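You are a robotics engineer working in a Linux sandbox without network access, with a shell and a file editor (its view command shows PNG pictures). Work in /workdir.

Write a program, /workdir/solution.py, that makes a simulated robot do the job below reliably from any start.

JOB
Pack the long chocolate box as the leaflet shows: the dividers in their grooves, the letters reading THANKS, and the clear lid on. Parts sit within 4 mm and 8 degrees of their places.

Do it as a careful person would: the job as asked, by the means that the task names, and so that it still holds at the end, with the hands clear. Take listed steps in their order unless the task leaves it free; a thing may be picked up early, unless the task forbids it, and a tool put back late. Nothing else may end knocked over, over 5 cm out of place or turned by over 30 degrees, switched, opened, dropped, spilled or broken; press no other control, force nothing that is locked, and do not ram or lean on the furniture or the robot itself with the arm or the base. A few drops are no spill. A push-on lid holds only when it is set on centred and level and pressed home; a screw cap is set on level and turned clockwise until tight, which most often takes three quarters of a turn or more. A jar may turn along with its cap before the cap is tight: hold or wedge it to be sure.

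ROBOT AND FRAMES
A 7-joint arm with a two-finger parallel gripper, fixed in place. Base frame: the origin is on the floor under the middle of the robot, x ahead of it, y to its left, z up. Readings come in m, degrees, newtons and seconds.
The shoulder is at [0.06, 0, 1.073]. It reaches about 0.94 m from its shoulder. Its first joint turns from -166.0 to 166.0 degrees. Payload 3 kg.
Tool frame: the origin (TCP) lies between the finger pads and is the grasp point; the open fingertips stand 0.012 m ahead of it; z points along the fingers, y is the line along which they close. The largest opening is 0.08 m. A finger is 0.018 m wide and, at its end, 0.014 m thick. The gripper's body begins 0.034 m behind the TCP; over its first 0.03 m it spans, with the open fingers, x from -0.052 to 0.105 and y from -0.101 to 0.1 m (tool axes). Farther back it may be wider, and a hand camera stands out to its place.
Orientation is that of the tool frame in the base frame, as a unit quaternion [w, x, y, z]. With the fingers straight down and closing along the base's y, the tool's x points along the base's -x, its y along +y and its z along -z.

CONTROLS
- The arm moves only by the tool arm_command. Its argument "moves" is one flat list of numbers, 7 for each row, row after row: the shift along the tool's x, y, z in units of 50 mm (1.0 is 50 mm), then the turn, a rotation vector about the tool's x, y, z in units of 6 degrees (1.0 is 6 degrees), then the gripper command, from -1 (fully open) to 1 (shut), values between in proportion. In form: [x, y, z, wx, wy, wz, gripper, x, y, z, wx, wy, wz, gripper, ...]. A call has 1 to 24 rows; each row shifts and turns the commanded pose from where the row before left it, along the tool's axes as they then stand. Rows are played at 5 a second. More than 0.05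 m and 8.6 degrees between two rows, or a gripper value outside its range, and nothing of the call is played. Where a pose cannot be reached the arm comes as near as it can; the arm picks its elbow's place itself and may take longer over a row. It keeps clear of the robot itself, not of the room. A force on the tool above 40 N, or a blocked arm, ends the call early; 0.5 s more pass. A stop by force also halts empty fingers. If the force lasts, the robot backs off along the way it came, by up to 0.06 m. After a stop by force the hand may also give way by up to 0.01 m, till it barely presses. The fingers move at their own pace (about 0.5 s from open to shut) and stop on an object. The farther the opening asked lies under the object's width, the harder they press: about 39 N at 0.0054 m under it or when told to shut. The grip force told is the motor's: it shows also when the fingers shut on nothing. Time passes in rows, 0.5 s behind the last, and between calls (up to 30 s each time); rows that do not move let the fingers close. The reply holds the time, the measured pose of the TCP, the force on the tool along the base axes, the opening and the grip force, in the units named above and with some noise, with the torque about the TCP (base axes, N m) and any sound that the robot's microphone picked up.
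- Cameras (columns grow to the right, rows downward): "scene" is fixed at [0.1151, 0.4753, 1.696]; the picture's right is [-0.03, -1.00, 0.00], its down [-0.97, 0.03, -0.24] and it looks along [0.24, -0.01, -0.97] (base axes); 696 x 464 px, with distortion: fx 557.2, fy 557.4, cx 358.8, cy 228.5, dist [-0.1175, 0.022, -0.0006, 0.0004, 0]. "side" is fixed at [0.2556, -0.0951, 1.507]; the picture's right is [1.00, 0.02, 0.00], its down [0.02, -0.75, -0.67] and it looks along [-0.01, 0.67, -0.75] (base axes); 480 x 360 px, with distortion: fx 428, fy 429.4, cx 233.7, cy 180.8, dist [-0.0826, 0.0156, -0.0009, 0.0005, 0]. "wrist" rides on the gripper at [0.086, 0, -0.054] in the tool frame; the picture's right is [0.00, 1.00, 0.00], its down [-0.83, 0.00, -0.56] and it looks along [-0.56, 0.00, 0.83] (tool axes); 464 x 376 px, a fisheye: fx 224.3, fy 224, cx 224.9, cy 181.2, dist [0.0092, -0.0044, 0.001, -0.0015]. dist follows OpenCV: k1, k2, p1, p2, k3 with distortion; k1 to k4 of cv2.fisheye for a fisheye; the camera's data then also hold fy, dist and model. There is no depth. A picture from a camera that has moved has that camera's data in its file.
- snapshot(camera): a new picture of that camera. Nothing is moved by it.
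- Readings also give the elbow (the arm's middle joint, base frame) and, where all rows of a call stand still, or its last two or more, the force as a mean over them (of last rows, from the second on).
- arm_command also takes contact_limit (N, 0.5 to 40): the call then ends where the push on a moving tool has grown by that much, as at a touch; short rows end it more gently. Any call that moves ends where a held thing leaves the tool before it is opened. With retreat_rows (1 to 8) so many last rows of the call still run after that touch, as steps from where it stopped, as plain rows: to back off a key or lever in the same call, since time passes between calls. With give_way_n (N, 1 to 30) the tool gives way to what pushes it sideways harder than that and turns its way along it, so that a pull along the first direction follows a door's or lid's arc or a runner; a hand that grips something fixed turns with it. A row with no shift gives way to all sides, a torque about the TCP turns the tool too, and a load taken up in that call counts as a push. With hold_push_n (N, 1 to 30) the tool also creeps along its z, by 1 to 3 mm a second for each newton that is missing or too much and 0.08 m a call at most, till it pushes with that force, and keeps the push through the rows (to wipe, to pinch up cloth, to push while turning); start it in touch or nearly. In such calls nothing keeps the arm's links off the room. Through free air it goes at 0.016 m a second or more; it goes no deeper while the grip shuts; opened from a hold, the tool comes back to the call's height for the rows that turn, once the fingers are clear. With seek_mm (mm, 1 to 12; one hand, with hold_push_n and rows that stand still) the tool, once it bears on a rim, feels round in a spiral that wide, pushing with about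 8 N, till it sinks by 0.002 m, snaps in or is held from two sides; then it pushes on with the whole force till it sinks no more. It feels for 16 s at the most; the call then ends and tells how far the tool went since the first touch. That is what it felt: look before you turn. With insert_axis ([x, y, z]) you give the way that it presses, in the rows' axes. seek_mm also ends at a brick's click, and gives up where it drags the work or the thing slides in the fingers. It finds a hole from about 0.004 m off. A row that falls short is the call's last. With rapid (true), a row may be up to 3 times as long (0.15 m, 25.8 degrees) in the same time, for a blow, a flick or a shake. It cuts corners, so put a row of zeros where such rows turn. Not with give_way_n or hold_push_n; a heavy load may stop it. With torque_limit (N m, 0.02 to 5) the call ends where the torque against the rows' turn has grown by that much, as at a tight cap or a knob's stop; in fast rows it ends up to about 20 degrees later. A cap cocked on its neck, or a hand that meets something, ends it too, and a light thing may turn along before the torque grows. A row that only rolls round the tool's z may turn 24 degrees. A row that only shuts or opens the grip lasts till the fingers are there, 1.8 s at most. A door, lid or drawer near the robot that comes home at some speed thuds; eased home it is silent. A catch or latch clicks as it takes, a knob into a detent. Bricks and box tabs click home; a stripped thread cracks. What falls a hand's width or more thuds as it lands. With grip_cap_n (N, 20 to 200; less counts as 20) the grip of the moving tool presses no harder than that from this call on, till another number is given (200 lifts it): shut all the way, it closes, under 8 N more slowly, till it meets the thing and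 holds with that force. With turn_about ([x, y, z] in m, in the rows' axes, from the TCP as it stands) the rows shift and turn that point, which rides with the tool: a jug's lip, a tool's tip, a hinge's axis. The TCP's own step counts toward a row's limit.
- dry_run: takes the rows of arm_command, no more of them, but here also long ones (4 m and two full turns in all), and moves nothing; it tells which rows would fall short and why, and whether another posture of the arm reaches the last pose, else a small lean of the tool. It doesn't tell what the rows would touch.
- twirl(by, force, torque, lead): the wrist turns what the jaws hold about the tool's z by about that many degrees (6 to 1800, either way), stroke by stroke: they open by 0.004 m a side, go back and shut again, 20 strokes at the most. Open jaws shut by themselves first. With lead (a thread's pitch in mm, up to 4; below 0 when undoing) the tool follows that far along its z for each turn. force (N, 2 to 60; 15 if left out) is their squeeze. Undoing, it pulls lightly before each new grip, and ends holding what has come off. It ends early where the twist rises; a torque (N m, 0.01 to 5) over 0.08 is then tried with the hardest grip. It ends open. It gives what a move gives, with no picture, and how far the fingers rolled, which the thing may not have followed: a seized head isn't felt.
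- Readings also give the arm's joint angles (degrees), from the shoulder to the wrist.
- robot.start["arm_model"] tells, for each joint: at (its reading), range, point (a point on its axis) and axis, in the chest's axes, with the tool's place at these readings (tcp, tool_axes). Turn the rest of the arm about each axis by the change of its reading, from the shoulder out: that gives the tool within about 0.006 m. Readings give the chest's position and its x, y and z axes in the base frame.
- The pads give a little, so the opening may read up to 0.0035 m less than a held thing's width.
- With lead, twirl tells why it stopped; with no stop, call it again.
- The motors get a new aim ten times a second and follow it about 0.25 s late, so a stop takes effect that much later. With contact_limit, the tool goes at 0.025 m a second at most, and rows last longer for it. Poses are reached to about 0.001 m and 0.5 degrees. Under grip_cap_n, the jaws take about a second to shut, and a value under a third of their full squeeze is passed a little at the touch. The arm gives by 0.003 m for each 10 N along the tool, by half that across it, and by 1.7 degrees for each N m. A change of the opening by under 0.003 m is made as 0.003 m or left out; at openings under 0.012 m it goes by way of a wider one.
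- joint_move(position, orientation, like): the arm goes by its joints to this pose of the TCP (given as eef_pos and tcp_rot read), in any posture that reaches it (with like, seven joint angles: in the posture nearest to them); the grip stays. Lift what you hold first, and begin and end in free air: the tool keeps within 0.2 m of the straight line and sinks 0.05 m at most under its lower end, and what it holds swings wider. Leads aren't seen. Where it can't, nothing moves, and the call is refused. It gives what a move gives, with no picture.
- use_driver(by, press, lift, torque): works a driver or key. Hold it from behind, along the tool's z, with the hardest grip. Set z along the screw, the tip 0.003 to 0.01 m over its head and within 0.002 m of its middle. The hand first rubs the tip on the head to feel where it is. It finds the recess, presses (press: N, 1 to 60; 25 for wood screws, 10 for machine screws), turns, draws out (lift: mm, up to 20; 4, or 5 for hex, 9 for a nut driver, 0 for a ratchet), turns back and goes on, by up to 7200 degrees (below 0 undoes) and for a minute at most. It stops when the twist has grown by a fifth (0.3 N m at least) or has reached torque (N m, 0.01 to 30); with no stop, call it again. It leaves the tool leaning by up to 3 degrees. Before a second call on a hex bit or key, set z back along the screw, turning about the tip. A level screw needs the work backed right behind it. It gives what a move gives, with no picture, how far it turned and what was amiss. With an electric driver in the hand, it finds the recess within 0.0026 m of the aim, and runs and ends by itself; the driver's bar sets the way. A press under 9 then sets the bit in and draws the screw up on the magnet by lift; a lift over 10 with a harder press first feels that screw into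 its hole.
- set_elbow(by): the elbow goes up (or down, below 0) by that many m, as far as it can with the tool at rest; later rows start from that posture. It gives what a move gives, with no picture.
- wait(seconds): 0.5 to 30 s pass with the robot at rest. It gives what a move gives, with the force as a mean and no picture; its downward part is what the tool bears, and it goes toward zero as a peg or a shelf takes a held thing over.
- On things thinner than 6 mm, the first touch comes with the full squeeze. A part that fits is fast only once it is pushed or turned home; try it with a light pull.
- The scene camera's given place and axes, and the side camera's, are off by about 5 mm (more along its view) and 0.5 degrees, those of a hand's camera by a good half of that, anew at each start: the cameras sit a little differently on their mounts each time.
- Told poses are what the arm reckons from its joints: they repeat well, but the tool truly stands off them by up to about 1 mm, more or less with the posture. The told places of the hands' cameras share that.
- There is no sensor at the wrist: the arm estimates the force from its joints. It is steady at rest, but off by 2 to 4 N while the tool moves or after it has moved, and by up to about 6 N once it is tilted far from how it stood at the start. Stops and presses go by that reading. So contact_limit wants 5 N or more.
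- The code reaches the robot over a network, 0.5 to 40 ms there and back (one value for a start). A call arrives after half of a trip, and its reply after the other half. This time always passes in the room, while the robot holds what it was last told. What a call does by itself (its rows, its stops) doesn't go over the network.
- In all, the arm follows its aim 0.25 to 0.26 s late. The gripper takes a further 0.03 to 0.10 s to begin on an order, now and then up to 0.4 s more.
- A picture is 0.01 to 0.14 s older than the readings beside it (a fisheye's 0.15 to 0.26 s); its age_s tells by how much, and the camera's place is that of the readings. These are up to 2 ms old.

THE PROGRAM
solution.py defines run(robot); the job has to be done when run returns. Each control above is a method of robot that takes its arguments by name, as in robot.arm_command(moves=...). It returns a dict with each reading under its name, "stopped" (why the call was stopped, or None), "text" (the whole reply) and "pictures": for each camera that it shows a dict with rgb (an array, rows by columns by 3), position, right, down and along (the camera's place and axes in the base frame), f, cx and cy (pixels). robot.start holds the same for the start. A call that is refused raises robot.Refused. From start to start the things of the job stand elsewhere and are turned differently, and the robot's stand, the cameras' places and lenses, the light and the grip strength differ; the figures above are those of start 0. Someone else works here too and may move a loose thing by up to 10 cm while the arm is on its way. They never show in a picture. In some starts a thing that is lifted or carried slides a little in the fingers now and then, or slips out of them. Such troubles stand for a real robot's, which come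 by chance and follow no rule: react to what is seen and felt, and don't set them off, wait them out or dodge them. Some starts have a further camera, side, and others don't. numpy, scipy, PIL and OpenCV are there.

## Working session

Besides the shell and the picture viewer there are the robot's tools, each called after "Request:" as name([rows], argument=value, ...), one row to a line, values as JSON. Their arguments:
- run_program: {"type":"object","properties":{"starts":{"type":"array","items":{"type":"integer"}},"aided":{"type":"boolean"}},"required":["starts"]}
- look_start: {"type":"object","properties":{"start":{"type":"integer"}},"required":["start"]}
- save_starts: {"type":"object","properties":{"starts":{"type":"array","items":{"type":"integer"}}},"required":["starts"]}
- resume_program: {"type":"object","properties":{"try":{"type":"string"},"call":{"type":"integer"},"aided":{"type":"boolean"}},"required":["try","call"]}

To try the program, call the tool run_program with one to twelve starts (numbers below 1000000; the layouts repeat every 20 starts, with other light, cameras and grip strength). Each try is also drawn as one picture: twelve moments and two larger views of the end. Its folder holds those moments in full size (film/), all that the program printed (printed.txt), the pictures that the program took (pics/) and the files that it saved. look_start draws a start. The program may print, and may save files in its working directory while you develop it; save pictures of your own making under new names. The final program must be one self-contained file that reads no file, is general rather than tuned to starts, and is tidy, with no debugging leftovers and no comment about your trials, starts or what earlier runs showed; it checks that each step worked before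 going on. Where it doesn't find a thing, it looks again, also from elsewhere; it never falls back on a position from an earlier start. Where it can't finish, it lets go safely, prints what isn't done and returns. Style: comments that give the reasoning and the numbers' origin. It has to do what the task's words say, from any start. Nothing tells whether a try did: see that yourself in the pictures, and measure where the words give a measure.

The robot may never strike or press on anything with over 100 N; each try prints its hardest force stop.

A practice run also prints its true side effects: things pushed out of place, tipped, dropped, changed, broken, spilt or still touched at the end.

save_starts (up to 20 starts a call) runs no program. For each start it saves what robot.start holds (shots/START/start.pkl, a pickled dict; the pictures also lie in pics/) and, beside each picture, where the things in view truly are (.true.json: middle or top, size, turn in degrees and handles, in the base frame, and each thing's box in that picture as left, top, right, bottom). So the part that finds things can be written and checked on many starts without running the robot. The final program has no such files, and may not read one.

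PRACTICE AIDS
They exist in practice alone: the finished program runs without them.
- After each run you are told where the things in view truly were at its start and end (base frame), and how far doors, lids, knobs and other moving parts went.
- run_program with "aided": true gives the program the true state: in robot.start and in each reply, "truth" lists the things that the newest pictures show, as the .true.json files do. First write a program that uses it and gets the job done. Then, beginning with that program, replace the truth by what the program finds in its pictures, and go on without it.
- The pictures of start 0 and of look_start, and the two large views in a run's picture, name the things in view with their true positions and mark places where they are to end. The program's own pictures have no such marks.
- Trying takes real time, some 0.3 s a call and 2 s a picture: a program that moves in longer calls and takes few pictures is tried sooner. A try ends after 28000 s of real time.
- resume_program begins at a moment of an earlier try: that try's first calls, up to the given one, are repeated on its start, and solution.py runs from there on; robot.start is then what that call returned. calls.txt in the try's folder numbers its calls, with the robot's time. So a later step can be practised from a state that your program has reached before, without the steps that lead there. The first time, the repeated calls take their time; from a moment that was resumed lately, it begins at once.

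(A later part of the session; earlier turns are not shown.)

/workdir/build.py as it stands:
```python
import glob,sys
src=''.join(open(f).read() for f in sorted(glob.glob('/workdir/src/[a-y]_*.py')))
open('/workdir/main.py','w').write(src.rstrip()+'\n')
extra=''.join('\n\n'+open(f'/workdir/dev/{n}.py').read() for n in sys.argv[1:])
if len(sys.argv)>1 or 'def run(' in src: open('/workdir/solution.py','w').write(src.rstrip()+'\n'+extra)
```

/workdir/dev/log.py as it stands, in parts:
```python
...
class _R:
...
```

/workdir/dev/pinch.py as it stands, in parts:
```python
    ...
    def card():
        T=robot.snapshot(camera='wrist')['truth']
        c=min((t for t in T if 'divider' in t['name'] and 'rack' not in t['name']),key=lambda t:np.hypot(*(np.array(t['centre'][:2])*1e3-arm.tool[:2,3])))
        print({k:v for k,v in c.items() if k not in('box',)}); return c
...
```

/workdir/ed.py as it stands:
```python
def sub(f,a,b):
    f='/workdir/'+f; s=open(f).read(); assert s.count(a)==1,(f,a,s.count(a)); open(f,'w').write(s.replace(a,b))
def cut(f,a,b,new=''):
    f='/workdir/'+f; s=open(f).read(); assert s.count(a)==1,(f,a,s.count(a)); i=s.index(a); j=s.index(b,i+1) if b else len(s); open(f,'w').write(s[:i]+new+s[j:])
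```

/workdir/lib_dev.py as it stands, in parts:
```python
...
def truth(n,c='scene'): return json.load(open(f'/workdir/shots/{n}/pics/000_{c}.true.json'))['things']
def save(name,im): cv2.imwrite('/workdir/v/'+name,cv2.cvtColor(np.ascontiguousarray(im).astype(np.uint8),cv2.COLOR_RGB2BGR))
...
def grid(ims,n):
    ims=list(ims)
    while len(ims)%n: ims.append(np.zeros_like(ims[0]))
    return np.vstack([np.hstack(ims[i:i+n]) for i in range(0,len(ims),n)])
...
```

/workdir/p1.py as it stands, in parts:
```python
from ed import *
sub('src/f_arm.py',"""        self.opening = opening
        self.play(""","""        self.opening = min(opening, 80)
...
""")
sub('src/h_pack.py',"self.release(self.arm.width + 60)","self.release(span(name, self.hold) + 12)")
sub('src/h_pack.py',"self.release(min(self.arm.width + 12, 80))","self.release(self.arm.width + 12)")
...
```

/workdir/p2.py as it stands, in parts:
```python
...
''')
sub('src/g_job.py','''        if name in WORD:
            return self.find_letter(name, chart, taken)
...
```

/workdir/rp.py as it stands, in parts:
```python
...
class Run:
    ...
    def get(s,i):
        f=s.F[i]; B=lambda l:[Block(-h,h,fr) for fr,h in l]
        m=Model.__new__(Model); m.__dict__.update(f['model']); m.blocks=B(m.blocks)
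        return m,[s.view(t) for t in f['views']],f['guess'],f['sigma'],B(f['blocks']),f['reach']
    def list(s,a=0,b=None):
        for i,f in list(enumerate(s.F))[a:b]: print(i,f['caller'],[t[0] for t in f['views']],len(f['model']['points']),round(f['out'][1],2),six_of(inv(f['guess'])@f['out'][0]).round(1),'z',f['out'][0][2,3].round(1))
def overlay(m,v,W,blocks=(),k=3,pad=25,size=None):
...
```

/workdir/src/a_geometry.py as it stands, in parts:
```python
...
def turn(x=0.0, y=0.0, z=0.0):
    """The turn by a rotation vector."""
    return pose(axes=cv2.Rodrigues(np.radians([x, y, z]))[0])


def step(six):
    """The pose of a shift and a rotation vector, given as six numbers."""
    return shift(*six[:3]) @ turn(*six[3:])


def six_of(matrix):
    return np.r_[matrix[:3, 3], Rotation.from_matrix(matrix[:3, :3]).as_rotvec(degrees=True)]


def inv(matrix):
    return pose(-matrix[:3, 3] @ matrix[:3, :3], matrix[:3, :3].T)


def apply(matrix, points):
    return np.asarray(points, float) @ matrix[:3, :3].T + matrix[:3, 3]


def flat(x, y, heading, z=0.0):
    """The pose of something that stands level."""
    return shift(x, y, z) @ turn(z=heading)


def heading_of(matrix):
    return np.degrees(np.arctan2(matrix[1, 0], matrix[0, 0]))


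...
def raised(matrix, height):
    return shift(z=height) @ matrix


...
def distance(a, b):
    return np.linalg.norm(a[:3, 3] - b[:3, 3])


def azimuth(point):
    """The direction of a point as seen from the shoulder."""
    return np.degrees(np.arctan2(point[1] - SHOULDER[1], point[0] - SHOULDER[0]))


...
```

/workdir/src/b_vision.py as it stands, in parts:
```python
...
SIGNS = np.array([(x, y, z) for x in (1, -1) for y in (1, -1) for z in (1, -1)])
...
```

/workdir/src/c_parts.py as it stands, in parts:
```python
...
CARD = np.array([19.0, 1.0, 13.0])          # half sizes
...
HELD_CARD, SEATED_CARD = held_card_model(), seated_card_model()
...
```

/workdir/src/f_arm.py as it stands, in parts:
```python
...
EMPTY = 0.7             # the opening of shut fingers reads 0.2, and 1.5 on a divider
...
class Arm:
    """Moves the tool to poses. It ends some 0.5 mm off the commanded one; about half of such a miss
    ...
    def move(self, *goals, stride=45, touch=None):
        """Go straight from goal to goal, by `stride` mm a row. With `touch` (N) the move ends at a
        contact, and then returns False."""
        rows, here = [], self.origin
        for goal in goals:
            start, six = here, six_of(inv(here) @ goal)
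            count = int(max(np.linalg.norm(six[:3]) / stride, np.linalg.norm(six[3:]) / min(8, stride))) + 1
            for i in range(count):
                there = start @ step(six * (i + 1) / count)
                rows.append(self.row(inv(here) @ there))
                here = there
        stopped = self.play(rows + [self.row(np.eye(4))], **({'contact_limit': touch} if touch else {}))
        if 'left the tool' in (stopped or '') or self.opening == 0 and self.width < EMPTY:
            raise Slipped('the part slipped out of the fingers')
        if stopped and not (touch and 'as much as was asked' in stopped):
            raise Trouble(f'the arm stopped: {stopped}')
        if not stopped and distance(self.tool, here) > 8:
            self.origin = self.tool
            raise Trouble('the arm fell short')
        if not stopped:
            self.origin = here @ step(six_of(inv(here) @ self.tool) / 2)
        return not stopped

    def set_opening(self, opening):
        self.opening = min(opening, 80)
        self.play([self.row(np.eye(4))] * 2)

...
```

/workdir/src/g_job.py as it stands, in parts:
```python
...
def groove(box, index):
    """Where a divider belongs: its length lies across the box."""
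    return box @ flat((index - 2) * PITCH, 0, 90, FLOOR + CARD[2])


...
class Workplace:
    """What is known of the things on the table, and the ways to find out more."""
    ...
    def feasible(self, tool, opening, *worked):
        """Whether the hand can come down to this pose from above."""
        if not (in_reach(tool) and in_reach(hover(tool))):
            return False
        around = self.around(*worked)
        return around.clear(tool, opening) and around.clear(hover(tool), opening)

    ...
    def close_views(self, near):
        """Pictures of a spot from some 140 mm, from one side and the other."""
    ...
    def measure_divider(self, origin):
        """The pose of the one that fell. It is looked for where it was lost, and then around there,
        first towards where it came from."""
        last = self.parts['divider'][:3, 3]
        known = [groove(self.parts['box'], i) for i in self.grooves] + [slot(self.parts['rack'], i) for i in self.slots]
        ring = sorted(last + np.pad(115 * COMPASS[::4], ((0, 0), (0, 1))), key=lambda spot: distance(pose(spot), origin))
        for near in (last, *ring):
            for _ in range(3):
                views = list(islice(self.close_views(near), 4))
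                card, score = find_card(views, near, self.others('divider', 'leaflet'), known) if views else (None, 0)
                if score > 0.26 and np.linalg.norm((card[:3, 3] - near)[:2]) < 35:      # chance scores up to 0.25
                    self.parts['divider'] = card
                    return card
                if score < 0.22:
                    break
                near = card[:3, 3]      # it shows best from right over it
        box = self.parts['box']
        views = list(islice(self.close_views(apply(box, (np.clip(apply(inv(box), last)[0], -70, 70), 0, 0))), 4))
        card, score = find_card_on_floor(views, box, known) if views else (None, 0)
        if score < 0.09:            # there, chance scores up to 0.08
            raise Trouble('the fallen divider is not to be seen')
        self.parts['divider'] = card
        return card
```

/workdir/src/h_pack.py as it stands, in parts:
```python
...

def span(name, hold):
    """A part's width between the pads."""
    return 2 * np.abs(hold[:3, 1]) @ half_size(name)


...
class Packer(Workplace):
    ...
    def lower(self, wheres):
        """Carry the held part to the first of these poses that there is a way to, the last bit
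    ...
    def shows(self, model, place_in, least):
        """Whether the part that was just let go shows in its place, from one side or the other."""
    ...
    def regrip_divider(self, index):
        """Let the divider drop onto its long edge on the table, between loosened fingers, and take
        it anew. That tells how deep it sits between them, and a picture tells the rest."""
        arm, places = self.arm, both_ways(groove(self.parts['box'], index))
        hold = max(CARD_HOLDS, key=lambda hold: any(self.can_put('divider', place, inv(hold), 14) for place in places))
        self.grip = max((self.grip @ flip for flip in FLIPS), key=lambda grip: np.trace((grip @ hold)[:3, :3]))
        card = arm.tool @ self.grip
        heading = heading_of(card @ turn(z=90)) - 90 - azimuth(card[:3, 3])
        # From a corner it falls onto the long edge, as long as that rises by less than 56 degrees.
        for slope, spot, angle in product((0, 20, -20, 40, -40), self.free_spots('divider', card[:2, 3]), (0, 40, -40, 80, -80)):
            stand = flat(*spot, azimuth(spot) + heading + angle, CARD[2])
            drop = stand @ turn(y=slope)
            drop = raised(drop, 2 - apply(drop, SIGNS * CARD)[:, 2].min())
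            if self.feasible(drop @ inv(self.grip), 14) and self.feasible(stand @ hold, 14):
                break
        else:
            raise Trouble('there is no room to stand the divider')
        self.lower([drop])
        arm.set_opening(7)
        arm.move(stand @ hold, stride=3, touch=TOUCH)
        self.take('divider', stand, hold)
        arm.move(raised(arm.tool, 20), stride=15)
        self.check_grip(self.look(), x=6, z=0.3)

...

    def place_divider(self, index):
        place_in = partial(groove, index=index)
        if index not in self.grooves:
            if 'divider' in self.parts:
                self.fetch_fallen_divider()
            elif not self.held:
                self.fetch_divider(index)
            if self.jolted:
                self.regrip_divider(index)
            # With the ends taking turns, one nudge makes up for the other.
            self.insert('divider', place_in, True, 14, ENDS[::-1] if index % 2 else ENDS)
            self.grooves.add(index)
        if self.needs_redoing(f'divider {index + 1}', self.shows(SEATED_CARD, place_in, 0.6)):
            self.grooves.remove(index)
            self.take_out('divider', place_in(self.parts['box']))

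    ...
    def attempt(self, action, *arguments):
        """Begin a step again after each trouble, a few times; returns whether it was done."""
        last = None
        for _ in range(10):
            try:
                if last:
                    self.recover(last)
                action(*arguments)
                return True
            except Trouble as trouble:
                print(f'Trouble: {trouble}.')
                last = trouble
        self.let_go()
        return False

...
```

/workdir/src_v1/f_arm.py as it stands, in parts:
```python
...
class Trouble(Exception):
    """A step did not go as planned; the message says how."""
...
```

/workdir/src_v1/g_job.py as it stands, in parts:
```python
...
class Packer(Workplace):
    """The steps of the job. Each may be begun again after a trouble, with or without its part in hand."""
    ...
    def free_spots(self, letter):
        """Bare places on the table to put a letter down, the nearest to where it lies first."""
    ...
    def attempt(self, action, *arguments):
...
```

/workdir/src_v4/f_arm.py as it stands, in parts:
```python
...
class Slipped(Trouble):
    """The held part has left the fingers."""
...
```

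```bash
cd /workdir && cat > p3.py <<'EOF'
from ed import *
cut('src/f_arm.py',"        if 'left the tool' in (stopped or '')","    def set_opening",'''        short = not stopped and distance(self.tool, here) > 8
        self.origin = self.tool if stopped or short else here @ step(six_of(inv(here) @ self.tool) / 2)
        if 'left the tool' in (stopped or '') or self.opening == 0 and self.width < EMPTY:
            raise Slipped('the part slipped out of the fingers')
        if stopped and not (touch and 'as much as was asked' in stopped):
            raise Trouble(f'the arm stopped: {stopped}')
        if short:
            raise Trouble('the arm fell short')
        return not stopped

''')
cut('src/h_pack.py',"        # From a corner it falls onto the long edge","        arm.set_opening(7)",'''        # From a corner it falls onto the long edge, as long as that rises by less than 56 degrees.
        drops = (flat(*spot, azimuth(spot) + heading + angle) @ turn(y=slope) for slope, spot, angle in product(
            (0, 20, -20, 40, -40), self.free_spots('divider', card[:2, 3]), (0, 40, -40, 80, -80)))
        drops = (raised(drop, 2 - apply(drop, SIGNS * CARD)[:, 2].min()) for drop in drops)
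        stand = standing(self.lower(drop for drop in drops if self.feasible(drop @ inv(self.grip), 14)
                                    and self.feasible(standing(drop) @ hold, 14)))
''')
sub('src/h_pack.py','''def span(name, hold):''','''def standing(card):
    """A divider's pose once it has come down on its long edge, on the table."""
    return flat(*card[:2, 3], heading_of(card), CARD[2])


def span(name, hold):''')
sub('src/g_job.py','''        for near in (last, *ring):
            for _ in range(3):
                views = list(islice(self.close_views(near), 4))
''','''        for near in (last, *ring):
            for _ in range(3):
                views = list(islice(self.close_views(near), 4))
''')
EOF
python p3.py; cat > dev/fuzz.py <<'EOF'
_P=[None]; _COUNT=[None]; _DATA=[]; _SEEN=set()
def _truths(robot,name):
    return [t for t in robot._r.snapshot(camera='wrist')['truth'] if name in t['name']]
_play=Arm.play
def _fplay(self,rows,**limits):
    p=_P[0]
    if _COUNT[0] is not None and p.held and self.opening==0:
        n=_COUNT[0]
        if n<len(rows):
            _COUNT[0]=None; g=1-min(self.width+12,80)/40
            _play(self,rows[:n]+[r[:6]+[g] for r in rows[n:n+1]],**limits); self.origin=self.tool
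            print('  DROP',p.held,self.tool[:3,3].round(),'call',_CALL[0])
            return 'the held thing left the tool'
        _COUNT[0]-=len(rows)
    return _play(self,rows,**limits)
Arm.play=_fplay
_lk2=Workplace.look
_LAST=[None]
class _R2(_R):
    def __getattr__(s,n):
        f=_R.__getattr__(s,n)
        def g(**k):
            r=f(**k)
            if n=='snapshot': _LAST[0]=r.get('truth'); _TR[_N[0]+1]=r.get('truth')
            if _CALL[0]>3000: raise SystemError('too many calls')
            return r
        return g
_TR={}
def _near(at,name='card divider'):
    T=[t for k in range(_N[0]-3,_N[0]+1) for t in _TR.get(k) or [] if t['name']==name]
    if not T: return None
    c=min(T,key=lambda t:np.linalg.norm(np.array(t['centre'])*1e3-(0,0,720)-at))
    return (np.array(c['centre'])*1e3-(0,0,720)-at).round(1).tolist(),c.get('tilt')
_md=Workplace.measure_divider
def _fmd(self,*a):
    e=dict(first=_N[0]+1,call=_CALL[0],parts=dict(self.parts),grooves=set(self.grooves),slots=set(self.slots),mount=self.mount); _DATA.append(e)
    try:
        c=e['card']=_md(self,*a); print('   card',apply(inv(self.parts['box']),c[:3,3]).round(),'lean',np.degrees(np.arcsin(c[2,1])).round(),'xup',np.degrees(np.arcsin(c[2,0])).round(),'pics',e['first'],_N[0],'miss',_near(c[:3,3])); return c
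    finally: e['last']=_N[0]
Workplace.measure_divider=_fmd
import builtins as _b
def print(*a):
    with open('notes.txt','a') as o: _b.print(*a,file=o)
def run(robot):
    np.set_printoptions(suppress=True,linewidth=200)
    open('trace.txt','w').close(); open('notes.txt','w').close()
    try: _main(_R2(robot))
    finally:
        for n,x in (('fits',_LOG),('state',_STATE),('data',_DATA),('truth',_TR)): _pk.dump(x,open(n+'.pkl','wb'))
EOF
cat > dev/fbox.py <<'EOF'
_cg=Packer.check_grip
def _fcg(self,*a,**k):
    r=_cg(self,*a,**k)
    key=(self.held,len(self.slots))
    if key not in _SEEN and not k: _SEEN.add(key); _COUNT[0]=int(_RNG[0].integers(0,13))
    return r
Packer.check_grip=_fcg
_RNG=[None]
def _main(robot):
    p=_P[0]=Packer(robot); p.attempt(p.survey)
    _RNG[0]=np.random.default_rng(int(abs(p.parts['box'][0,3])*100))
    for k in range(5):
        if not p.attempt(p.place_divider,k): _b.print('GAVE UP',k); return
        print('done',k,_CALL[0])
EOF
python - <<'EOF'
from lib_dev import *
print([t for t in truth(3) if 'divider' in t['name']][0])
print([t for t in truth(3) if 'tilt' in t][:2])
EOF
```

```text
{'name': 'card divider', 'centre': [0.279, 0.33, 0.743], 'size': [0.038, 0.002, 0.026], 'yaw': -86.0, 'tilt': 0, 'foot_top_z': [0.73, 0.756], 'box': [293, 140, 304, 156]}
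[{'name': 'long chocolate box', 'centre': [0.333, 0.165, 0.729], 'size': [0.231, 0.059, 0.018], 'yaw': -87.0, 'tilt': 0, 'foot_top_z': [0.72, 0.738], 'box': [343, 160, 394, 245]}, {'name': 'card divider', 'centre': [0.279, 0.33, 0.743], 'size': [0.038, 0.002, 0.026], 'yaw': -86.0, 'tilt': 0, 'foot_top_z': [0.73, 0.756], 'box': [293, 140, 304, 156]}]
```

```bash
cd /workdir && cat > p4.py <<'EOF'
from ed import *
sub('src/h_pack.py','''    def place_divider(self, index):
        place_in = partial(groove, index=index)
''','''    def look_into_grooves(self):
        """A divider that slips right over a groove may fall into it."""
        for index in set(range(5)) - self.grooves:
            if (distance(groove(self.parts['box'], index), self.parts['divider']) < 25
                    and self.shows(SEATED_CARD, partial(groove, index=index), 0.6)):
                self.grooves.add(index)
                del self.parts['divider']
                return

    def place_divider(self, index):
        place_in = partial(groove, index=index)
        if 'divider' in self.parts:
            self.look_into_grooves()
''')
EOF
python p4.py && python build.py log fuzz fbox && python -c "import solution"
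```

```text
(no output)
```

Request:
run_program(starts=[0,3,4,6,7,8,13,21], aided=true)

```text
start 0: the program ran to its end; ended at 181 s after 164 calls; force stops 0; side effects: none; picture: runs/035_start0/film.png
truly, at the start (base frame, m): long chocolate box middle [0.326, 0.519, 0.729], turned -64.0 degrees; card divider middle [0.198, 0.667, 0.743], turned -55.0 degrees; card divider middle [0.228, 0.687, 0.743], turned -55.0 degrees; card divider middle [0.257, 0.708, 0.743], turned -55.0 degrees; card divider middle [0.287, 0.728, 0.743], turned -55.0 degrees; card divider middle [0.316, 0.749, 0.743], turned -55.0 degrees; pink letter chocolate middle [0.316, 0.373, 0.732], turned 110.0 degrees; yellow letter chocolate middle [0.376, 0.279, 0.732], turned 66.0 degrees; green letter chocolate middle [0.336, 0.316, 0.732], turned 141.0 degrees; blue letter chocolate middle [0.167, 0.514, 0.732], turned 32.0 degrees; orange letter chocolate middle [0.463, 0.32, 0.74], turned 57.0 degrees; purple letter chocolate middle [0.57, 0.499, 0.732], turned -90.0 degrees; clear chocolate box lid middle [0.433, 0.598, 0.736], turned -39.0 degrees
truly, at the end (base frame, m): long chocolate box middle [0.326, 0.519, 0.729], turned -64.0 degrees; card divider middle [0.295, 0.584, 0.737], turned 26.0 degrees; card divider middle [0.311, 0.551, 0.737], turned -154.0 degrees; card divider middle [0.327, 0.521, 0.744], turned -159.0 degrees; card divider middle [0.341, 0.487, 0.737], turned -154.0 degrees; card divider middle [0.358, 0.455, 0.745], turned -154.0 degrees; pink letter chocolate middle [0.316, 0.373, 0.732], turned 110.0 degrees; yellow letter chocolate middle [0.376, 0.279, 0.732], turned 66.0 degrees; green letter chocolate middle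 [0.336, 0.316, 0.732], turned 141.0 degrees; blue letter chocolate middle [0.167, 0.514, 0.732], turned 32.0 degrees; orange letter chocolate middle [0.463, 0.32, 0.74], turned 57.0 degrees; purple letter chocolate middle [0.57, 0.499, 0.732], turned -90.0 degrees; clear chocolate box lid middle [0.433, 0.598, 0.736], turned -39.0 degrees; setting board middle [0.502, 0.368, 0.724], turned -45.0 degrees; chocolate leaflet middle [0.528, 0.737, 0.853], turned -46.0 degrees; divider rack middle [0.232, 0.687, 0.729], turned -55.0 degrees

start 3: the program ran to its end; ended at 282 s after 301 calls; force stops 0; side effects: none; picture: runs/035_start3/film.png
truly, at the start (base frame, m): long chocolate box middle [0.333, 0.165, 0.729], turned -87.0 degrees; card divider middle [0.279, 0.33, 0.743], turned -86.0 degrees; card divider middle [0.315, 0.332, 0.743], turned -86.0 degrees; card divider middle [0.351, 0.335, 0.743], turned -86.0 degrees; card divider middle [0.387, 0.337, 0.743], turned -86.0 degrees; card divider middle [0.423, 0.339, 0.743], turned -86.0 degrees; pink letter chocolate middle [0.396, -0.18, 0.736], turned 174.0 degrees; yellow letter chocolate middle [0.36, -0.017, 0.736], turned -90.0 degrees; green letter chocolate middle [0.424, 0.069, 0.732], turned -21.0 degrees; blue letter chocolate middle [0.456, 0.006, 0.732], turned -167.0 degrees; orange letter chocolate middle [0.291, -0.025, 0.732], turned -74.0 degrees; purple letter chocolate middle [0.262, 0.029, 0.732], turned 77.0 degrees; clear chocolate box lid middle [0.55, 0.151, 0.736], turned -87.0 degrees; chocolate leaflet middle [0.699, 0.12, 0.853], turned -90.0 degrees; setting board middle [0.43, -0.102, 0.724], turned -93.0 degrees; divider rack middle [0.351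, 0.335, 0.729], turned -86.0 degrees
truly, at the end (base frame, m): long chocolate box middle [0.336, 0.165, 0.729], turned -87.0 degrees; card divider middle [0.394, 0.24, 0.733], turned 175.0 degrees; card divider middle [0.314, 0.333, 0.743], turned -87.0 degrees; card divider middle [0.352, 0.335, 0.743], turned -87.0 degrees; card divider middle [0.386, 0.337, 0.743], turned -87.0 degrees; card divider middle [0.423, 0.339, 0.743], turned -87.0 degrees; pink letter chocolate middle [0.396, -0.18, 0.736], turned 174.0 degrees; yellow letter chocolate middle [0.36, -0.017, 0.736], turned -90.0 degrees; green letter chocolate middle [0.424, 0.069, 0.732], turned -21.0 degrees; blue letter chocolate middle [0.456, 0.006, 0.732], turned -167.0 degrees; orange letter chocolate middle [0.291, -0.025, 0.732], turned -74.0 degrees; purple letter chocolate middle [0.262, 0.029, 0.732], turned 77.0 degrees; clear chocolate box lid middle [0.55, 0.151, 0.736], turned -87.0 degrees; divider rack middle [0.351, 0.335, 0.729], turned -87.0 degrees; chocolate leaflet middle [0.699, 0.12, 0.853], turned -90.0 degrees; setting board middle [0.43, -0.102, 0.724], turned -93.0 degrees
truly, parts that move: top small-parts cabinet drawer slides from 0 (shut) to 315 (open) mm: 0 at the start, 0 to 0 on the way, 0 at the end
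GAVE UP 0

start 4: the program ran to its end; ended at 540 s after 472 calls; force stops 0; side effects: none; picture: runs/035_start4/film.png
truly, at the start (base frame, m): long chocolate box middle [0.419, 0.15, 0.729], turned -42.0 degrees; card divider middle [0.391, 0.324, 0.743], turned -92.0 degrees; card divider middle [0.427, 0.323, 0.743], turned -92.0 degrees; card divider middle [0.463, 0.322, 0.743], turned -92.0 degrees; card divider middle [0.499, 0.32, 0.743], turned -92.0 degrees; card divider middle [0.535, 0.319, 0.743], turned -92.0 degrees; pink letter chocolate middle [0.522, -0.034, 0.732], turned -86.0 degrees; yellow letter chocolate middle [0.396, -0.227, 0.737], turned 162.0 degrees; green letter chocolate middle [0.33, -0.177, 0.732], turned -90.0 degrees; blue letter chocolate middle [0.595, -0.068, 0.732], turned 64.0 degrees; orange letter chocolate middle [0.409, 0.013, 0.732], turned 148.0 degrees; purple letter chocolate middle [0.446, -0.111, 0.74], turned -152.0 degrees; clear chocolate box lid middle [0.589, 0.09, 0.736], turned -90.0 degrees; divider rack middle [0.463, 0.322, 0.729], turned -92.0 degrees
truly, at the end (base frame, m): long chocolate box middle [0.42, 0.149, 0.729], turned -40.0 degrees; card divider middle [0.365, 0.194, 0.737], turned -129.0 degrees; card divider middle [0.392, 0.171, 0.737], turned -130.0 degrees; card divider middle [0.419, 0.149, 0.737], turned -130.0 degrees; card divider middle [0.447, 0.126, 0.737], turned -130.0 degrees; card divider middle [0.473, 0.106, 0.745], turned -129.0 degrees; pink letter chocolate middle [0.522, -0.034, 0.732], turned -86.0 degrees; yellow letter chocolate middle [0.396, -0.227, 0.737], turned 162.0 degrees; green letter chocolate middle [0.33, -0.177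, 0.732], turned -90.0 degrees; blue letter chocolate middle [0.595, -0.068, 0.732], turned 64.0 degrees; orange letter chocolate middle [0.409, 0.013, 0.732], turned 148.0 degrees; purple letter chocolate middle [0.446, -0.111, 0.74], turned -152.0 degrees; clear chocolate box lid middle [0.589, 0.09, 0.736], turned -90.0 degrees; divider rack middle [0.463, 0.321, 0.729], turned -92.0 degrees; chocolate leaflet middle [0.745, 0.056, 0.853], turned -92.0 degrees; setting board middle [0.465, -0.145, 0.724], turned -90.0 degrees
truly, parts that move: top small-parts cabinet drawer slides from 0 (shut) to 315 (open) mm: 0 at the start, 0 to 0 on the way, 0 at the end

start 6: the program ran to its end; ended at 194 s after 182 calls; force stops 0; side effects: none; picture: runs/035_start6/film.png
truly, at the start (base frame, m): long chocolate box middle [0.535, 0.12, 0.729], turned -90.0 degrees; card divider middle [0.437, 0.369, 0.743], turned -82.0 degrees; card divider middle [0.473, 0.375, 0.743], turned -82.0 degrees; card divider middle [0.509, 0.38, 0.743], turned -82.0 degrees; card divider middle [0.544, 0.385, 0.743], turned -82.0 degrees; card divider middle [0.58, 0.391, 0.743], turned -82.0 degrees; pink letter chocolate middle [0.368, -0.005, 0.732], turned -161.0 degrees; yellow letter chocolate middle [0.4, 0.124, 0.732], turned 81.0 degrees; green letter chocolate middle [0.664, -0.18, 0.736], turned -97.0 degrees; blue letter chocolate middle [0.389, 0.252, 0.732], turned -28.0 degrees; orange letter chocolate middle [0.508, -0.177, 0.735], turned 179.0 degrees; purple letter chocolate middle [0.456, 0.064, 0.732], turned -81.0 degrees; clear chocolate box lid middle [0.633, 0.149, 0.736], turned -76.0 degrees; divider rack middle [0.509,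 0.38, 0.729], turned -82.0 degrees; peach wrapping sheet middle [0.1, 0.595, 0.62], its own corners [[-0.025, 0.72, 0.62], [-0.025, 0.47, 0.62], [0.225, 0.47, 0.62], [0.225, 0.72, 0.62]], 100% lying open
truly, at the end (base frame, m): long chocolate box middle [0.536, 0.119, 0.729], turned -91.0 degrees; card divider middle [0.538, 0.191, 0.737], turned 179.0 degrees; card divider middle [0.537, 0.143, 0.739], turned 178.0 degrees; card divider middle [0.536, 0.119, 0.737], turned 179.0 degrees; card divider middle [0.536, 0.084, 0.737], turned 179.0 degrees; card divider middle [0.535, 0.048, 0.737], turned 179.0 degrees; pink letter chocolate middle [0.368, -0.005, 0.732], turned -161.0 degrees; yellow letter chocolate middle [0.4, 0.124, 0.732], turned 81.0 degrees; green letter chocolate middle [0.664, -0.18, 0.736], turned -97.0 degrees; blue letter chocolate middle [0.389, 0.252, 0.732], turned -28.0 degrees; orange letter chocolate middle [0.508, -0.177, 0.735], turned 179.0 degrees; purple letter chocolate middle [0.456, 0.064, 0.732], turned -81.0 degrees; clear chocolate box lid middle [0.633, 0.149, 0.736], turned -76.0 degrees; setting board middle [0.576, -0.088, 0.724], turned -97.0 degrees; chocolate leaflet middle [0.799, 0.12, 0.853], turned -90.0 degrees; divider rack middle [0.508, 0.379, 0.729], turned -81.0 degrees
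truly, parts that move: top small-parts cabinet drawer slides from 0 (shut) to 315 (open) mm: 0 at the start, 0 to 0 on the way, 0 at the end

start 7: the program ran to its end; ended at 780 s after 587 calls; force stops 0; side effects: none; picture: runs/035_start7/film.png
truly, at the start (base frame, m): long chocolate box middle [0.354, 0.545, 0.729], turned -58.0 degrees; card divider middle [0.182, 0.682, 0.743], turned -58.0 degrees; card divider middle [0.213, 0.701, 0.743], turned -58.0 degrees; card divider middle [0.243, 0.72, 0.743], turned -58.0 degrees; card divider middle [0.274, 0.739, 0.743], turned -58.0 degrees; card divider middle [0.304, 0.759, 0.743], turned -58.0 degrees; pink letter chocolate middle [0.225, 0.43, 0.732], turned -144.0 degrees; yellow letter chocolate middle [0.535, 0.49, 0.732], turned 102.0 degrees; green letter chocolate middle [0.338, 0.428, 0.732], turned -175.0 degrees; blue letter chocolate middle [0.528, 0.334, 0.74], turned -166.0 degrees; orange letter chocolate middle [0.219, 0.518, 0.732], turned 149.0 degrees; purple letter chocolate middle [0.301, 0.385, 0.732], turned 110.0 degrees; clear chocolate box lid middle [0.434, 0.622, 0.736], turned -44.0 degrees; setting board middle [0.469, 0.323, 0.724], turned -40.0 degrees; divider rack middle [0.243, 0.72, 0.729], turned -58.0 degrees
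truly, at the end (base frame, m): long chocolate box middle [0.352, 0.541, 0.729], turned -55.0 degrees; card divider middle [0.311, 0.599, 0.743], turned -146.0 degrees; card divider middle [0.332, 0.57, 0.737], turned -145.0 degrees; card divider middle [0.352, 0.541, 0.737], turned -145.0 degrees; card divider middle [0.393, 0.482, 0.737], turned 36.0 degrees; card divider middle [0.438, 0.514, 0.733], turned -147.0 degrees; pink letter chocolate middle [0.225, 0.43, 0.732], turned -144.0 degrees; yellow letter chocolate middle [0.535, 0.49, 0.732], turned 102.0 degrees; green letter chocolate middle [0.338, 0.428, 0.732], turned -175.0 degrees; blue letter chocolate middle [0.528, 0.334, 0.74], turned -166.0 degrees; orange letter chocolate middle [0.219, 0.518, 0.732], turned 149.0 degrees; purple letter chocolate middle [0.301, 0.385, 0.732], turned 110.0 degrees; clear chocolate box lid middle [0.434, 0.622, 0.736], turned -44.0 degrees; setting board middle [0.469, 0.323, 0.724], turned -40.0 degrees; divider rack middle [0.226, 0.695, 0.729], turned -57.0 degrees; chocolate leaflet middle [0.548, 0.721, 0.853], turned -45.0 degrees
truly, parts that move: top small-parts cabinet drawer slides from 0 (shut) to 315 (open) mm: 0 at the start, 0 to 0 on the way, 0 at the end
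solution.py:2197: RuntimeWarning: invalid value encountered in arcsin
  c=e['card']=_md(self,*a); print('   card',apply(inv(self.parts['box']),c[:3,3]).round(),'lean',np.degrees(np.arcsin(c[2,1])).round(),'xup',np.degrees(np.arcsin(c[2,0])).round(),'pics',e['first'],_N[0],'miss',_near(c[:3,3])); return c

start 8: the program ran to its end; ended at 1053 s after 872 calls; force stops 0; side effects: none; picture: runs/035_start8/film.png
truly, at the start (base frame, m): long chocolate box middle [0.735, 0.12, 0.729], turned -90.0 degrees; card divider middle [0.686, 0.36, 0.743], turned -100.0 degrees; card divider middle [0.722, 0.354, 0.743], turned -100.0 degrees; card divider middle [0.757, 0.347, 0.743], turned -100.0 degrees; card divider middle [0.793, 0.341, 0.743], turned -100.0 degrees; card divider middle [0.828, 0.335, 0.743], turned -100.0 degrees; pink letter chocolate middle [0.594, 0.125, 0.732], turned -167.0 degrees; yellow letter chocolate middle [0.658, 0.018, 0.732], turned -141.0 degrees; green letter chocolate middle [0.656, 0.158, 0.732], turned 71.0 degrees; blue letter chocolate middle [0.63, -0.107, 0.736], turned 114.0 degrees; orange letter chocolate middle [0.55, -0.025, 0.732], turned 123.0 degrees; purple letter chocolate middle [0.627, 0.216, 0.732], turned 113.0 degrees; clear chocolate box lid middle [0.812, 0.152, 0.736], turned -88.0 degrees
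truly, at the end (base frame, m): long chocolate box middle [0.731, 0.084, 0.729], turned -89.0 degrees; card divider middle [0.73, 0.155, 0.737], turned -179.0 degrees; card divider middle [0.724, 0.126, 0.732], turned -89.0 degrees; card divider middle [0.73, 0.117, 0.745], turned -169.0 degrees; card divider middle [0.73, 0.083, 0.743], turned -180.0 degrees; card divider middle [0.827, 0.335, 0.743], turned -100.0 degrees; pink letter chocolate middle [0.594, 0.125, 0.732], turned -167.0 degrees; yellow letter chocolate middle [0.658, 0.018, 0.732], turned -141.0 degrees; green letter chocolate middle [0.656, 0.158, 0.732], turned 71.0 degrees; blue letter chocolate middle [0.63, -0.107, 0.736], turned 113.0 degrees; orange letter chocolate middle [0.55, -0.025, 0.732], turned 123.0 degrees; purple letter chocolate middle [0.627, 0.216, 0.732], turned 113.0 degrees; clear chocolate box lid middle [0.812, 0.152, 0.736], turned -88.0 degrees; divider rack middle [0.756, 0.348, 0.729], turned -100.0 degrees; chocolate leaflet middle [0.986, 0.181, 0.853], turned -91.0 degrees; setting board middle [0.749, -0.098, 0.724], turned -87.0 degrees
GAVE UP 3

start 13: the program ran to its end; ended at 227 s after 216 calls; force stops 0; side effects: none; picture: runs/035_start13/film.png
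truly, at the start (base frame, m): long chocolate box middle [0.288, 0.37, 0.729], turned -121.0 degrees; card divider middle [0.106, 0.584, 0.743], turned -8.0 degrees; card divider middle [0.111, 0.62, 0.743], turned -8.0 degrees; card divider middle [0.116, 0.656, 0.743], turned -8.0 degrees; card divider middle [0.121, 0.691, 0.743], turned -8.0 degrees; card divider middle [0.127, 0.727, 0.743], turned -8.0 degrees; pink letter chocolate middle [0.206, 0.437, 0.732], turned 16.0 degrees; yellow letter chocolate middle [0.483, 0.401, 0.74], turned -105.0 degrees; green letter chocolate middle [0.298, 0.202, 0.732], turned 27.0 degrees; blue letter chocolate middle [0.626, 0.438, 0.732], turned -83.0 degrees; orange letter chocolate middle [0.365, 0.183, 0.732], turned 58.0 degrees; purple letter chocolate middle [0.212, 0.51, 0.732], turned 18.0 degrees; clear chocolate box lid middle [0.348, 0.552, 0.736], turned -49.0 degrees; setting board middle [0.451, 0.3, 0.724], turned -46.0 degrees; sealed wafer carton middle [0.754, 0.095, 0.791], turned -59.0 degrees; chocolate leaflet middle [0.462, 0.655, 0.853], turned -46.0 degrees
truly, at the end (base frame, m): long chocolate box middle [0.287, 0.371, 0.729], turned -121.0 degrees; card divider middle [0.324, 0.432, 0.737], turned -31.0 degrees; card divider middle [0.305, 0.401, 0.737], turned -31.0 degrees; card divider middle [0.287, 0.371, 0.744], turned -31.0 degrees; card divider middle [0.274, 0.35, 0.739], turned -32.0 degrees; card divider middle [0.25, 0.31, 0.737], turned -31.0 degrees; pink letter chocolate middle [0.206, 0.437, 0.732], turned 16.0 degrees; yellow letter chocolate middle [0.483, 0.401, 0.74], turned -105.0 degrees; green letter chocolate middle [0.298, 0.202, 0.732], turned 27.0 degrees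; blue letter chocolate middle [0.626, 0.438, 0.732], turned -83.0 degrees; orange letter chocolate middle [0.365, 0.183, 0.732], turned 58.0 degrees; purple letter chocolate middle [0.212, 0.51, 0.732], turned 18.0 degrees; clear chocolate box lid middle [0.348, 0.552, 0.736], turned -49.0 degrees; divider rack middle [0.116, 0.652, 0.729], turned -8.0 degrees; setting board middle [0.451, 0.3, 0.724], turned -46.0 degrees; chocolate leaflet middle [0.462, 0.655, 0.853], turned -46.0 degrees

start 21: the program ran to its end; ended at 195 s after 181 calls; force stops 0; side effects: none; picture: runs/035_start21/film.png
truly, at the start (base frame, m): long chocolate box middle [0.374, 0.546, 0.729], turned -46.0 degrees; card divider middle [0.146, 0.606, 0.743], turned -25.0 degrees; card divider middle [0.161, 0.639, 0.743], turned -25.0 degrees; card divider middle [0.177, 0.671, 0.743], turned -25.0 degrees; card divider middle [0.192, 0.704, 0.743], turned -25.0 degrees; card divider middle [0.207, 0.736, 0.743], turned -25.0 degrees; pink letter chocolate middle [0.549, 0.302, 0.737], turned 141.0 degrees; yellow letter chocolate middle [0.44, 0.615, 0.732], turned -50.0 degrees; green letter chocolate middle [0.331, 0.331, 0.732], turned -80.0 degrees; blue letter chocolate middle [0.26, 0.374, 0.732], turned 18.0 degrees; orange letter chocolate middle [0.482, 0.429, 0.74], turned 62.0 degrees; purple letter chocolate middle [0.531, 0.534, 0.732], turned -119.0 degrees; clear chocolate box lid middle [0.272, 0.478, 0.736], turned 134.0 degrees; setting board middle [0.501, 0.367, 0.724], turned -48.0 degrees; sealed wafer carton middle [0.825, 0.165, 0.791], turned -60.0 degrees
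truly, at the end (base frame, m): long chocolate box middle [0.371, 0.544, 0.729], turned -45.0 degrees; card divider middle [0.321, 0.594, 0.737], turned -136.0 degrees; card divider middle [0.345, 0.568, 0.746], turned -135.0 degrees; card divider middle [0.372, 0.544, 0.737], turned -135.0 degrees; card divider middle [0.396, 0.519, 0.737], turned -135.0 degrees; card divider middle [0.421, 0.493, 0.737], turned -135.0 degrees; pink letter chocolate middle [0.549, 0.302, 0.737], turned 141.0 degrees; yellow letter chocolate middle [0.44, 0.615, 0.732], turned -50.0 degrees; green letter chocolate middle [0.331, 0.331, 0.732], turned -80.0 degrees; blue letter chocolate middle [0.26, 0.374, 0.732], turned 18.0 degrees; orange letter chocolate middle [0.482, 0.429, 0.74], turned 62.0 degrees; purple letter chocolate middle [0.531, 0.534, 0.732], turned -119.0 degrees; clear chocolate box lid middle [0.272, 0.478, 0.736], turned 134.0 degrees; setting board middle [0.501, 0.367, 0.724], turned -48.0 degrees; chocolate leaflet middle [0.541, 0.719, 0.853], turned -46.0 degrees; divider rack middle [0.175, 0.669, 0.729], turned -25.0 degrees
truly, parts that move: top small-parts cabinet drawer slides from 0 (shut) to 315 (open) mm: 0 at the start, 0 to 0 on the way, 0 at the end
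```

```bash
cd /workdir && for s in 0 3 4 6 7 8 13 21; do echo == $s; sed 's/Trouble: //; s/  */ /g' runs/035_start$s/notes.txt | grep -v slipped | uniq -c | sed 's/^ *1 //; s/DROP divider \[[^ ]* [^ ]*/D/' | paste -sd'|' ; done
```

```text
== 0
 D 50.] call 39|done 0 47| D 46.] call 63|done 1 71| D 57.] call 84|done 2 95| D 50.] call 111|done 3 119| D 46.] call 156|done 4 164
== 3
 D 72.] call 36| card [-70. 51. 20.] lean -0.0 xup -89.0 pics 12 19 miss ([-0.9, 0.8, -0.2], 90)|      9 the divider did not go in.
== 4
 card [-97. 77. 11.] lean 0.0 xup 0.0 pics 9 12 miss ([-0.2, -0.3, 0.0], 0)| D 74.] call 69| card [-70. 51. 14.] lean 0.0 xup 0.0 pics 15 18 miss ([0.8, -0.0, 0.0], 0)|done 0 115| D 45.] call 132|done 1 140| D 45.] call 156|done 2 170| D 49.] call 186| card [-90. -2. 19.] lean 66.0 xup -17.0 pics 40 47 miss ([14.6, -10.7, -1.5], 0)|there is no way to take the fallen divider.| card [-89. -1. 18.] lean 62.0 xup -16.0 pics 48 51 miss ([13.7, -10.6, -0.8], 0)|there is no way to take the fallen divider.| card [-89. -1. 18.] lean 65.0 xup -15.0 pics 52 55 miss ([12.9, -10.8, -0.7], 0)|there is no way to take the fallen divider.| card [-88. -4. 26.] lean 62.0 xup -25.0 pics 56 59 miss ([14.5, -7.9, -7.9], 0)|the fingers did not get the divider.| card [37. 7. 23.] lean -1.0 xup 23.0 pics 60 91 miss ([-0.3, -2.3, 0.6], 23)|done 3 394| D 58.] call 407| card [88. 1. 15.] lean -46.0 xup -27.0 pics 100 103 miss ([-15.3, 13.1, 10.2], 29)|there is no way to take the fallen divider.| card [89. -1. 17.] lean 49.0 xup 25.0 pics 106 109 miss ([-14.5, 14.1, 8.4], 29)|there is no way to take the fallen divider.|the fingers did not get the divider.|done 4 472
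== 6
 D 58.] call 36|done 0 44| D 45.] call 60| card [-23. 1. 19.] lean 90.0 xup 0.0 pics 17 20 miss ([-1.2, -0.6, -0.0], 90)|the fingers did not get the divider.|the fingers met something on the way to the divider.|done 1 110| D 49.] call 126|done 2 134| D 50.] call 150|done 3 158| D 46.] call 174|done 4 182
== 7
 D 58.] call 36|done 0 47| D 58.] call 60| card [-33. 2. 31.] lean 0.0 xup 0.0 pics 17 20 miss ([0.3, -0.9, 0.4], 0)|done 1 112| D 45.] call 128|done 2 136| D 51.] call 150| card [23. -1. 19.] lean nan xup 0.0 pics 34 37 miss ([-0.7, -0.9, 0.2], 90)|the fingers did not get the divider.| card [23. -1. 19.] lean nan xup 0.0 pics 40 43 miss ([1.4, -2.2, 0.5], 90)|the fingers did not get the divider.|the fingers met something on the way to the divider.|done 3 231| D 74.] call 265| card [23. 3. 18.] lean 90.0 xup 0.0 pics 56 63 miss ([-1.6, -0.9, 1.6], 90)|there is no way to take the fallen divider.| card [23. 2. 18.] lean nan xup 0.0 pics 64 67 miss ([-1.1, -0.4, 1.4], 90)|there is no way to take the fallen divider.| card [23. 2. 18.] lean nan xup 0.0 pics 68 71 miss ([-1.2, -0.4, 1.4], 90)|there is no way to take the fallen divider.| card [23. 2. 18.] lean nan xup -0.0 pics 72 75 miss ([-0.8, -0.7, 0.9], 90)|there is no way to take the fallen divider.| card [23. 0. 20.] lean 90.0 xup -0.0 pics 76 79 miss ([0.5, 0.3, -0.6], 90)| card [-105. -187. 1.] lean 90.0 xup 0.0 pics 80 83 miss ([0.7, -1.4, -0.0], 90)|the fingers did not get the divider.| card [ -98. -193. 1.] lean 90.0 xup 0.0 pics 84 87 miss ([0.8, -1.2, -0.0], 90)| card [-160. -42. 8.] lean -63.0 xup -2.0 pics 88 91 miss ([0.6, -1.5, -0.5], 62)| card [-159. -42. 7.] lean -64.0 xup -1.0 pics 92 95 miss ([0.6, -2.6, 0.0], 64)| card [-159. -42. 7.] lean -65.0 xup -1.0 pics 96 99 miss ([0.9, -2.6, 0.1], 64)| card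 [-159. -43. 7.] lean -65.0 xup -1.0 pics 100 103 miss ([1.1, -2.1, -0.8], 65)|the fallen divider could not be stood up.| card [-159. -42. 8.] lean -62.0 xup -2.0 pics 104 107 miss ([0.6, -2.0, -1.5], 65)| card [-137. -163. 13.] lean 0.0 xup 0.0 pics 108 111 miss ([-1.1, -0.7, -0.0], 0)|done 4 587
== 8
 D 48.] call 39|done 0 47| D 47.] call 63| card [-54. 0. 18.] lean -53.0 xup -24.0 pics 18 37 miss ([-0.6, 17.1, -2.3], 0)|there is no way to take the fallen divider.| card [-53. -1. 21.] lean 53.0 xup 23.0 pics 40 43 miss ([0.3, 16.6, -5.6], 0)|there is no way to take the fallen divider.| card [-53. 0. 20.] lean -57.0 xup -22.0 pics 46 49 miss ([-0.8, 16.7, -4.2], 0)|there is no way to take the fallen divider.| card [-53. -1. 19.] lean 51.0 xup -25.0 pics 52 55 miss ([0.2, 17.0, -2.1], 0)|there is no way to take the fallen divider.| card [-54. -1. 19.] lean 52.0 xup 25.0 pics 58 61 miss ([0.6, 16.7, -2.1], 0)|there is no way to take the fallen divider.|the divider did not show in its place.|done 1 249| D 51.] call 265|done 2 276| D 58.] call 290| card [ 31. -30. 52.] lean -6.0 xup -73.0 pics 80 83 miss ([28.7, -4.8, -30.6], 23)|the fingers did not get the divider.| card [123. -32. 12.] lean -20.0 xup -31.0 pics 84 131 miss ([29.0, 86.7, 9.3], 23)|the fingers did not get the divider.| card [150. 4. 9.] lean -25.0 xup -35.0 pics 132 139 miss ([-7.7, 113.1, 12.8], 23)|the fingers did not get the divider.| card [ 80. -14. 17.] lean -28.0 xup -38.0 pics 140 147 miss ([11.4, 43.3, 4.8], 23)|the fingers did not get the divider.| card [-54. -2. 24.] lean 84.0 xup 1.0 pics 150 185 miss ([2.6, -18.2, -8.5], 0)|the fingers did not get the divider.| card [-54. -0. 14.] lean 50.0 xup -29.0 pics 186 241 miss ([0.4, -18.1, 1.7], 0)|there is no way to take the fallen divider.| card [-55.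 -2. 18.] lean 62.0 xup -21.0 pics 242 245 miss ([2.4, -19.7, -2.4], 0)|there is no way to take the fallen divider.| card [-55. -1. 18.] lean 63.0 xup -17.0 pics 246 249 miss ([1.3, -19.3, -2.2], 0)|there is no way to take the fallen divider.| card [-53. -4. 21.] lean 64.0 xup -17.0 pics 250 253 miss ([4.3, -17.1, -5.5], 0)|there is no way to take the fallen divider.
== 13
 D 47.] call 39|done 0 47| D 58.] call 60|done 1 68| D 58.] call 81|done 2 92| D 45.] call 108| card [24. -0. 19.] lean 90.0 xup 0.0 pics 27 30 miss ([0.9, 0.3, 0.6], 90)|the fingers did not get the divider.|the fingers met something on the way to the divider.| card [24. 0. 19.] lean 90.0 xup -0.0 pics 36 39 miss ([1.0, 0.1, 1.3], 90)|the fingers did not get the divider.|done 3 192| D 45.] call 208|done 4 216
== 21
 D 74.] call 36| card [-71. 54. 13.] lean 0.0 xup 0.0 pics 10 13 miss ([2.0, -0.3, 0.0], 0)|done 0 82| D 48.] call 98|done 1 109| D 60.] call 125|done 2 133| D 50.] call 149|done 3 157| D 50.] call 173|done 4 181
```

```bash
cd /workdir && python - <<'EOF'
from rp import *
ims=[]
for d in ('035_start0','035_start6'):
    r=Run(d)
    idx=[i for i,f in enumerate(r.F) if f['caller'].endswith('look_into_grooves/shows')]
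    for i in idx:
        f=r.F[i]; print(d,i,f['views'][0][0],round(f['out'][1],2),six_of(inv(f['guess'])@f['out'][0]).round(1))
        m,vs,g,s,b,_=r.get(i); ims.append(overlay(m,vs[-1],f['out'][0],b,3,size=(400,400)))
save('a.png',grid(ims[:12],4))
EOF
```

```text
035_start0 18 11 0.97 [ 0.4 -0.5  0.2 -1.1 -0.2  0.4]
035_start0 26 16 0.96 [-0.7 -0.9  0.4  1.8 -2.2  2.2]
035_start0 33 20 0.53 [ 0.7  1.9 -1.  -1.4 -1.  -0.2]
035_start0 35 21 0.67 [-0.9  1.4 -0.4  0.3  0.5 -0.9]
035_start0 43 26 0.78 [ 0.   0.3 -0.8 -0.6  1.6 -0. ]
035_start0 56 35 0.67 [ 2.  -0.3  2.1 -0.4  1.1  1. ]
035_start6 17 10 0.7 [ 0.4  0.4 -1.2 -0.2  0.8  0.2]
035_start6 25 15 0.41 [-0.3 -1.7 -1.2 -0.5 -0.5 -0.2]
035_start6 27 16 0.41 [-0.1 -0.6 -0.5  0.   0.2 -1.5]
035_start6 29 21 0.63 [ 1.  -2.8 -0.1  3.4 -0.2 -0.5]
035_start6 35 24 0.73 [-0.9 -2.2 -1.3  1.2 -1.6 -0. ]
035_start6 43 29 0.78 [-0.2  0.4 -1.2  0.   0.   0.9]
035_start6 51 34 0.7 [-0.2  0.5 -0.5 -0.8  1.4 -0.8]
035_start6 59 39 0.85 [-0.4  0.5 -1.7  0.8  1.3  0.6]
```

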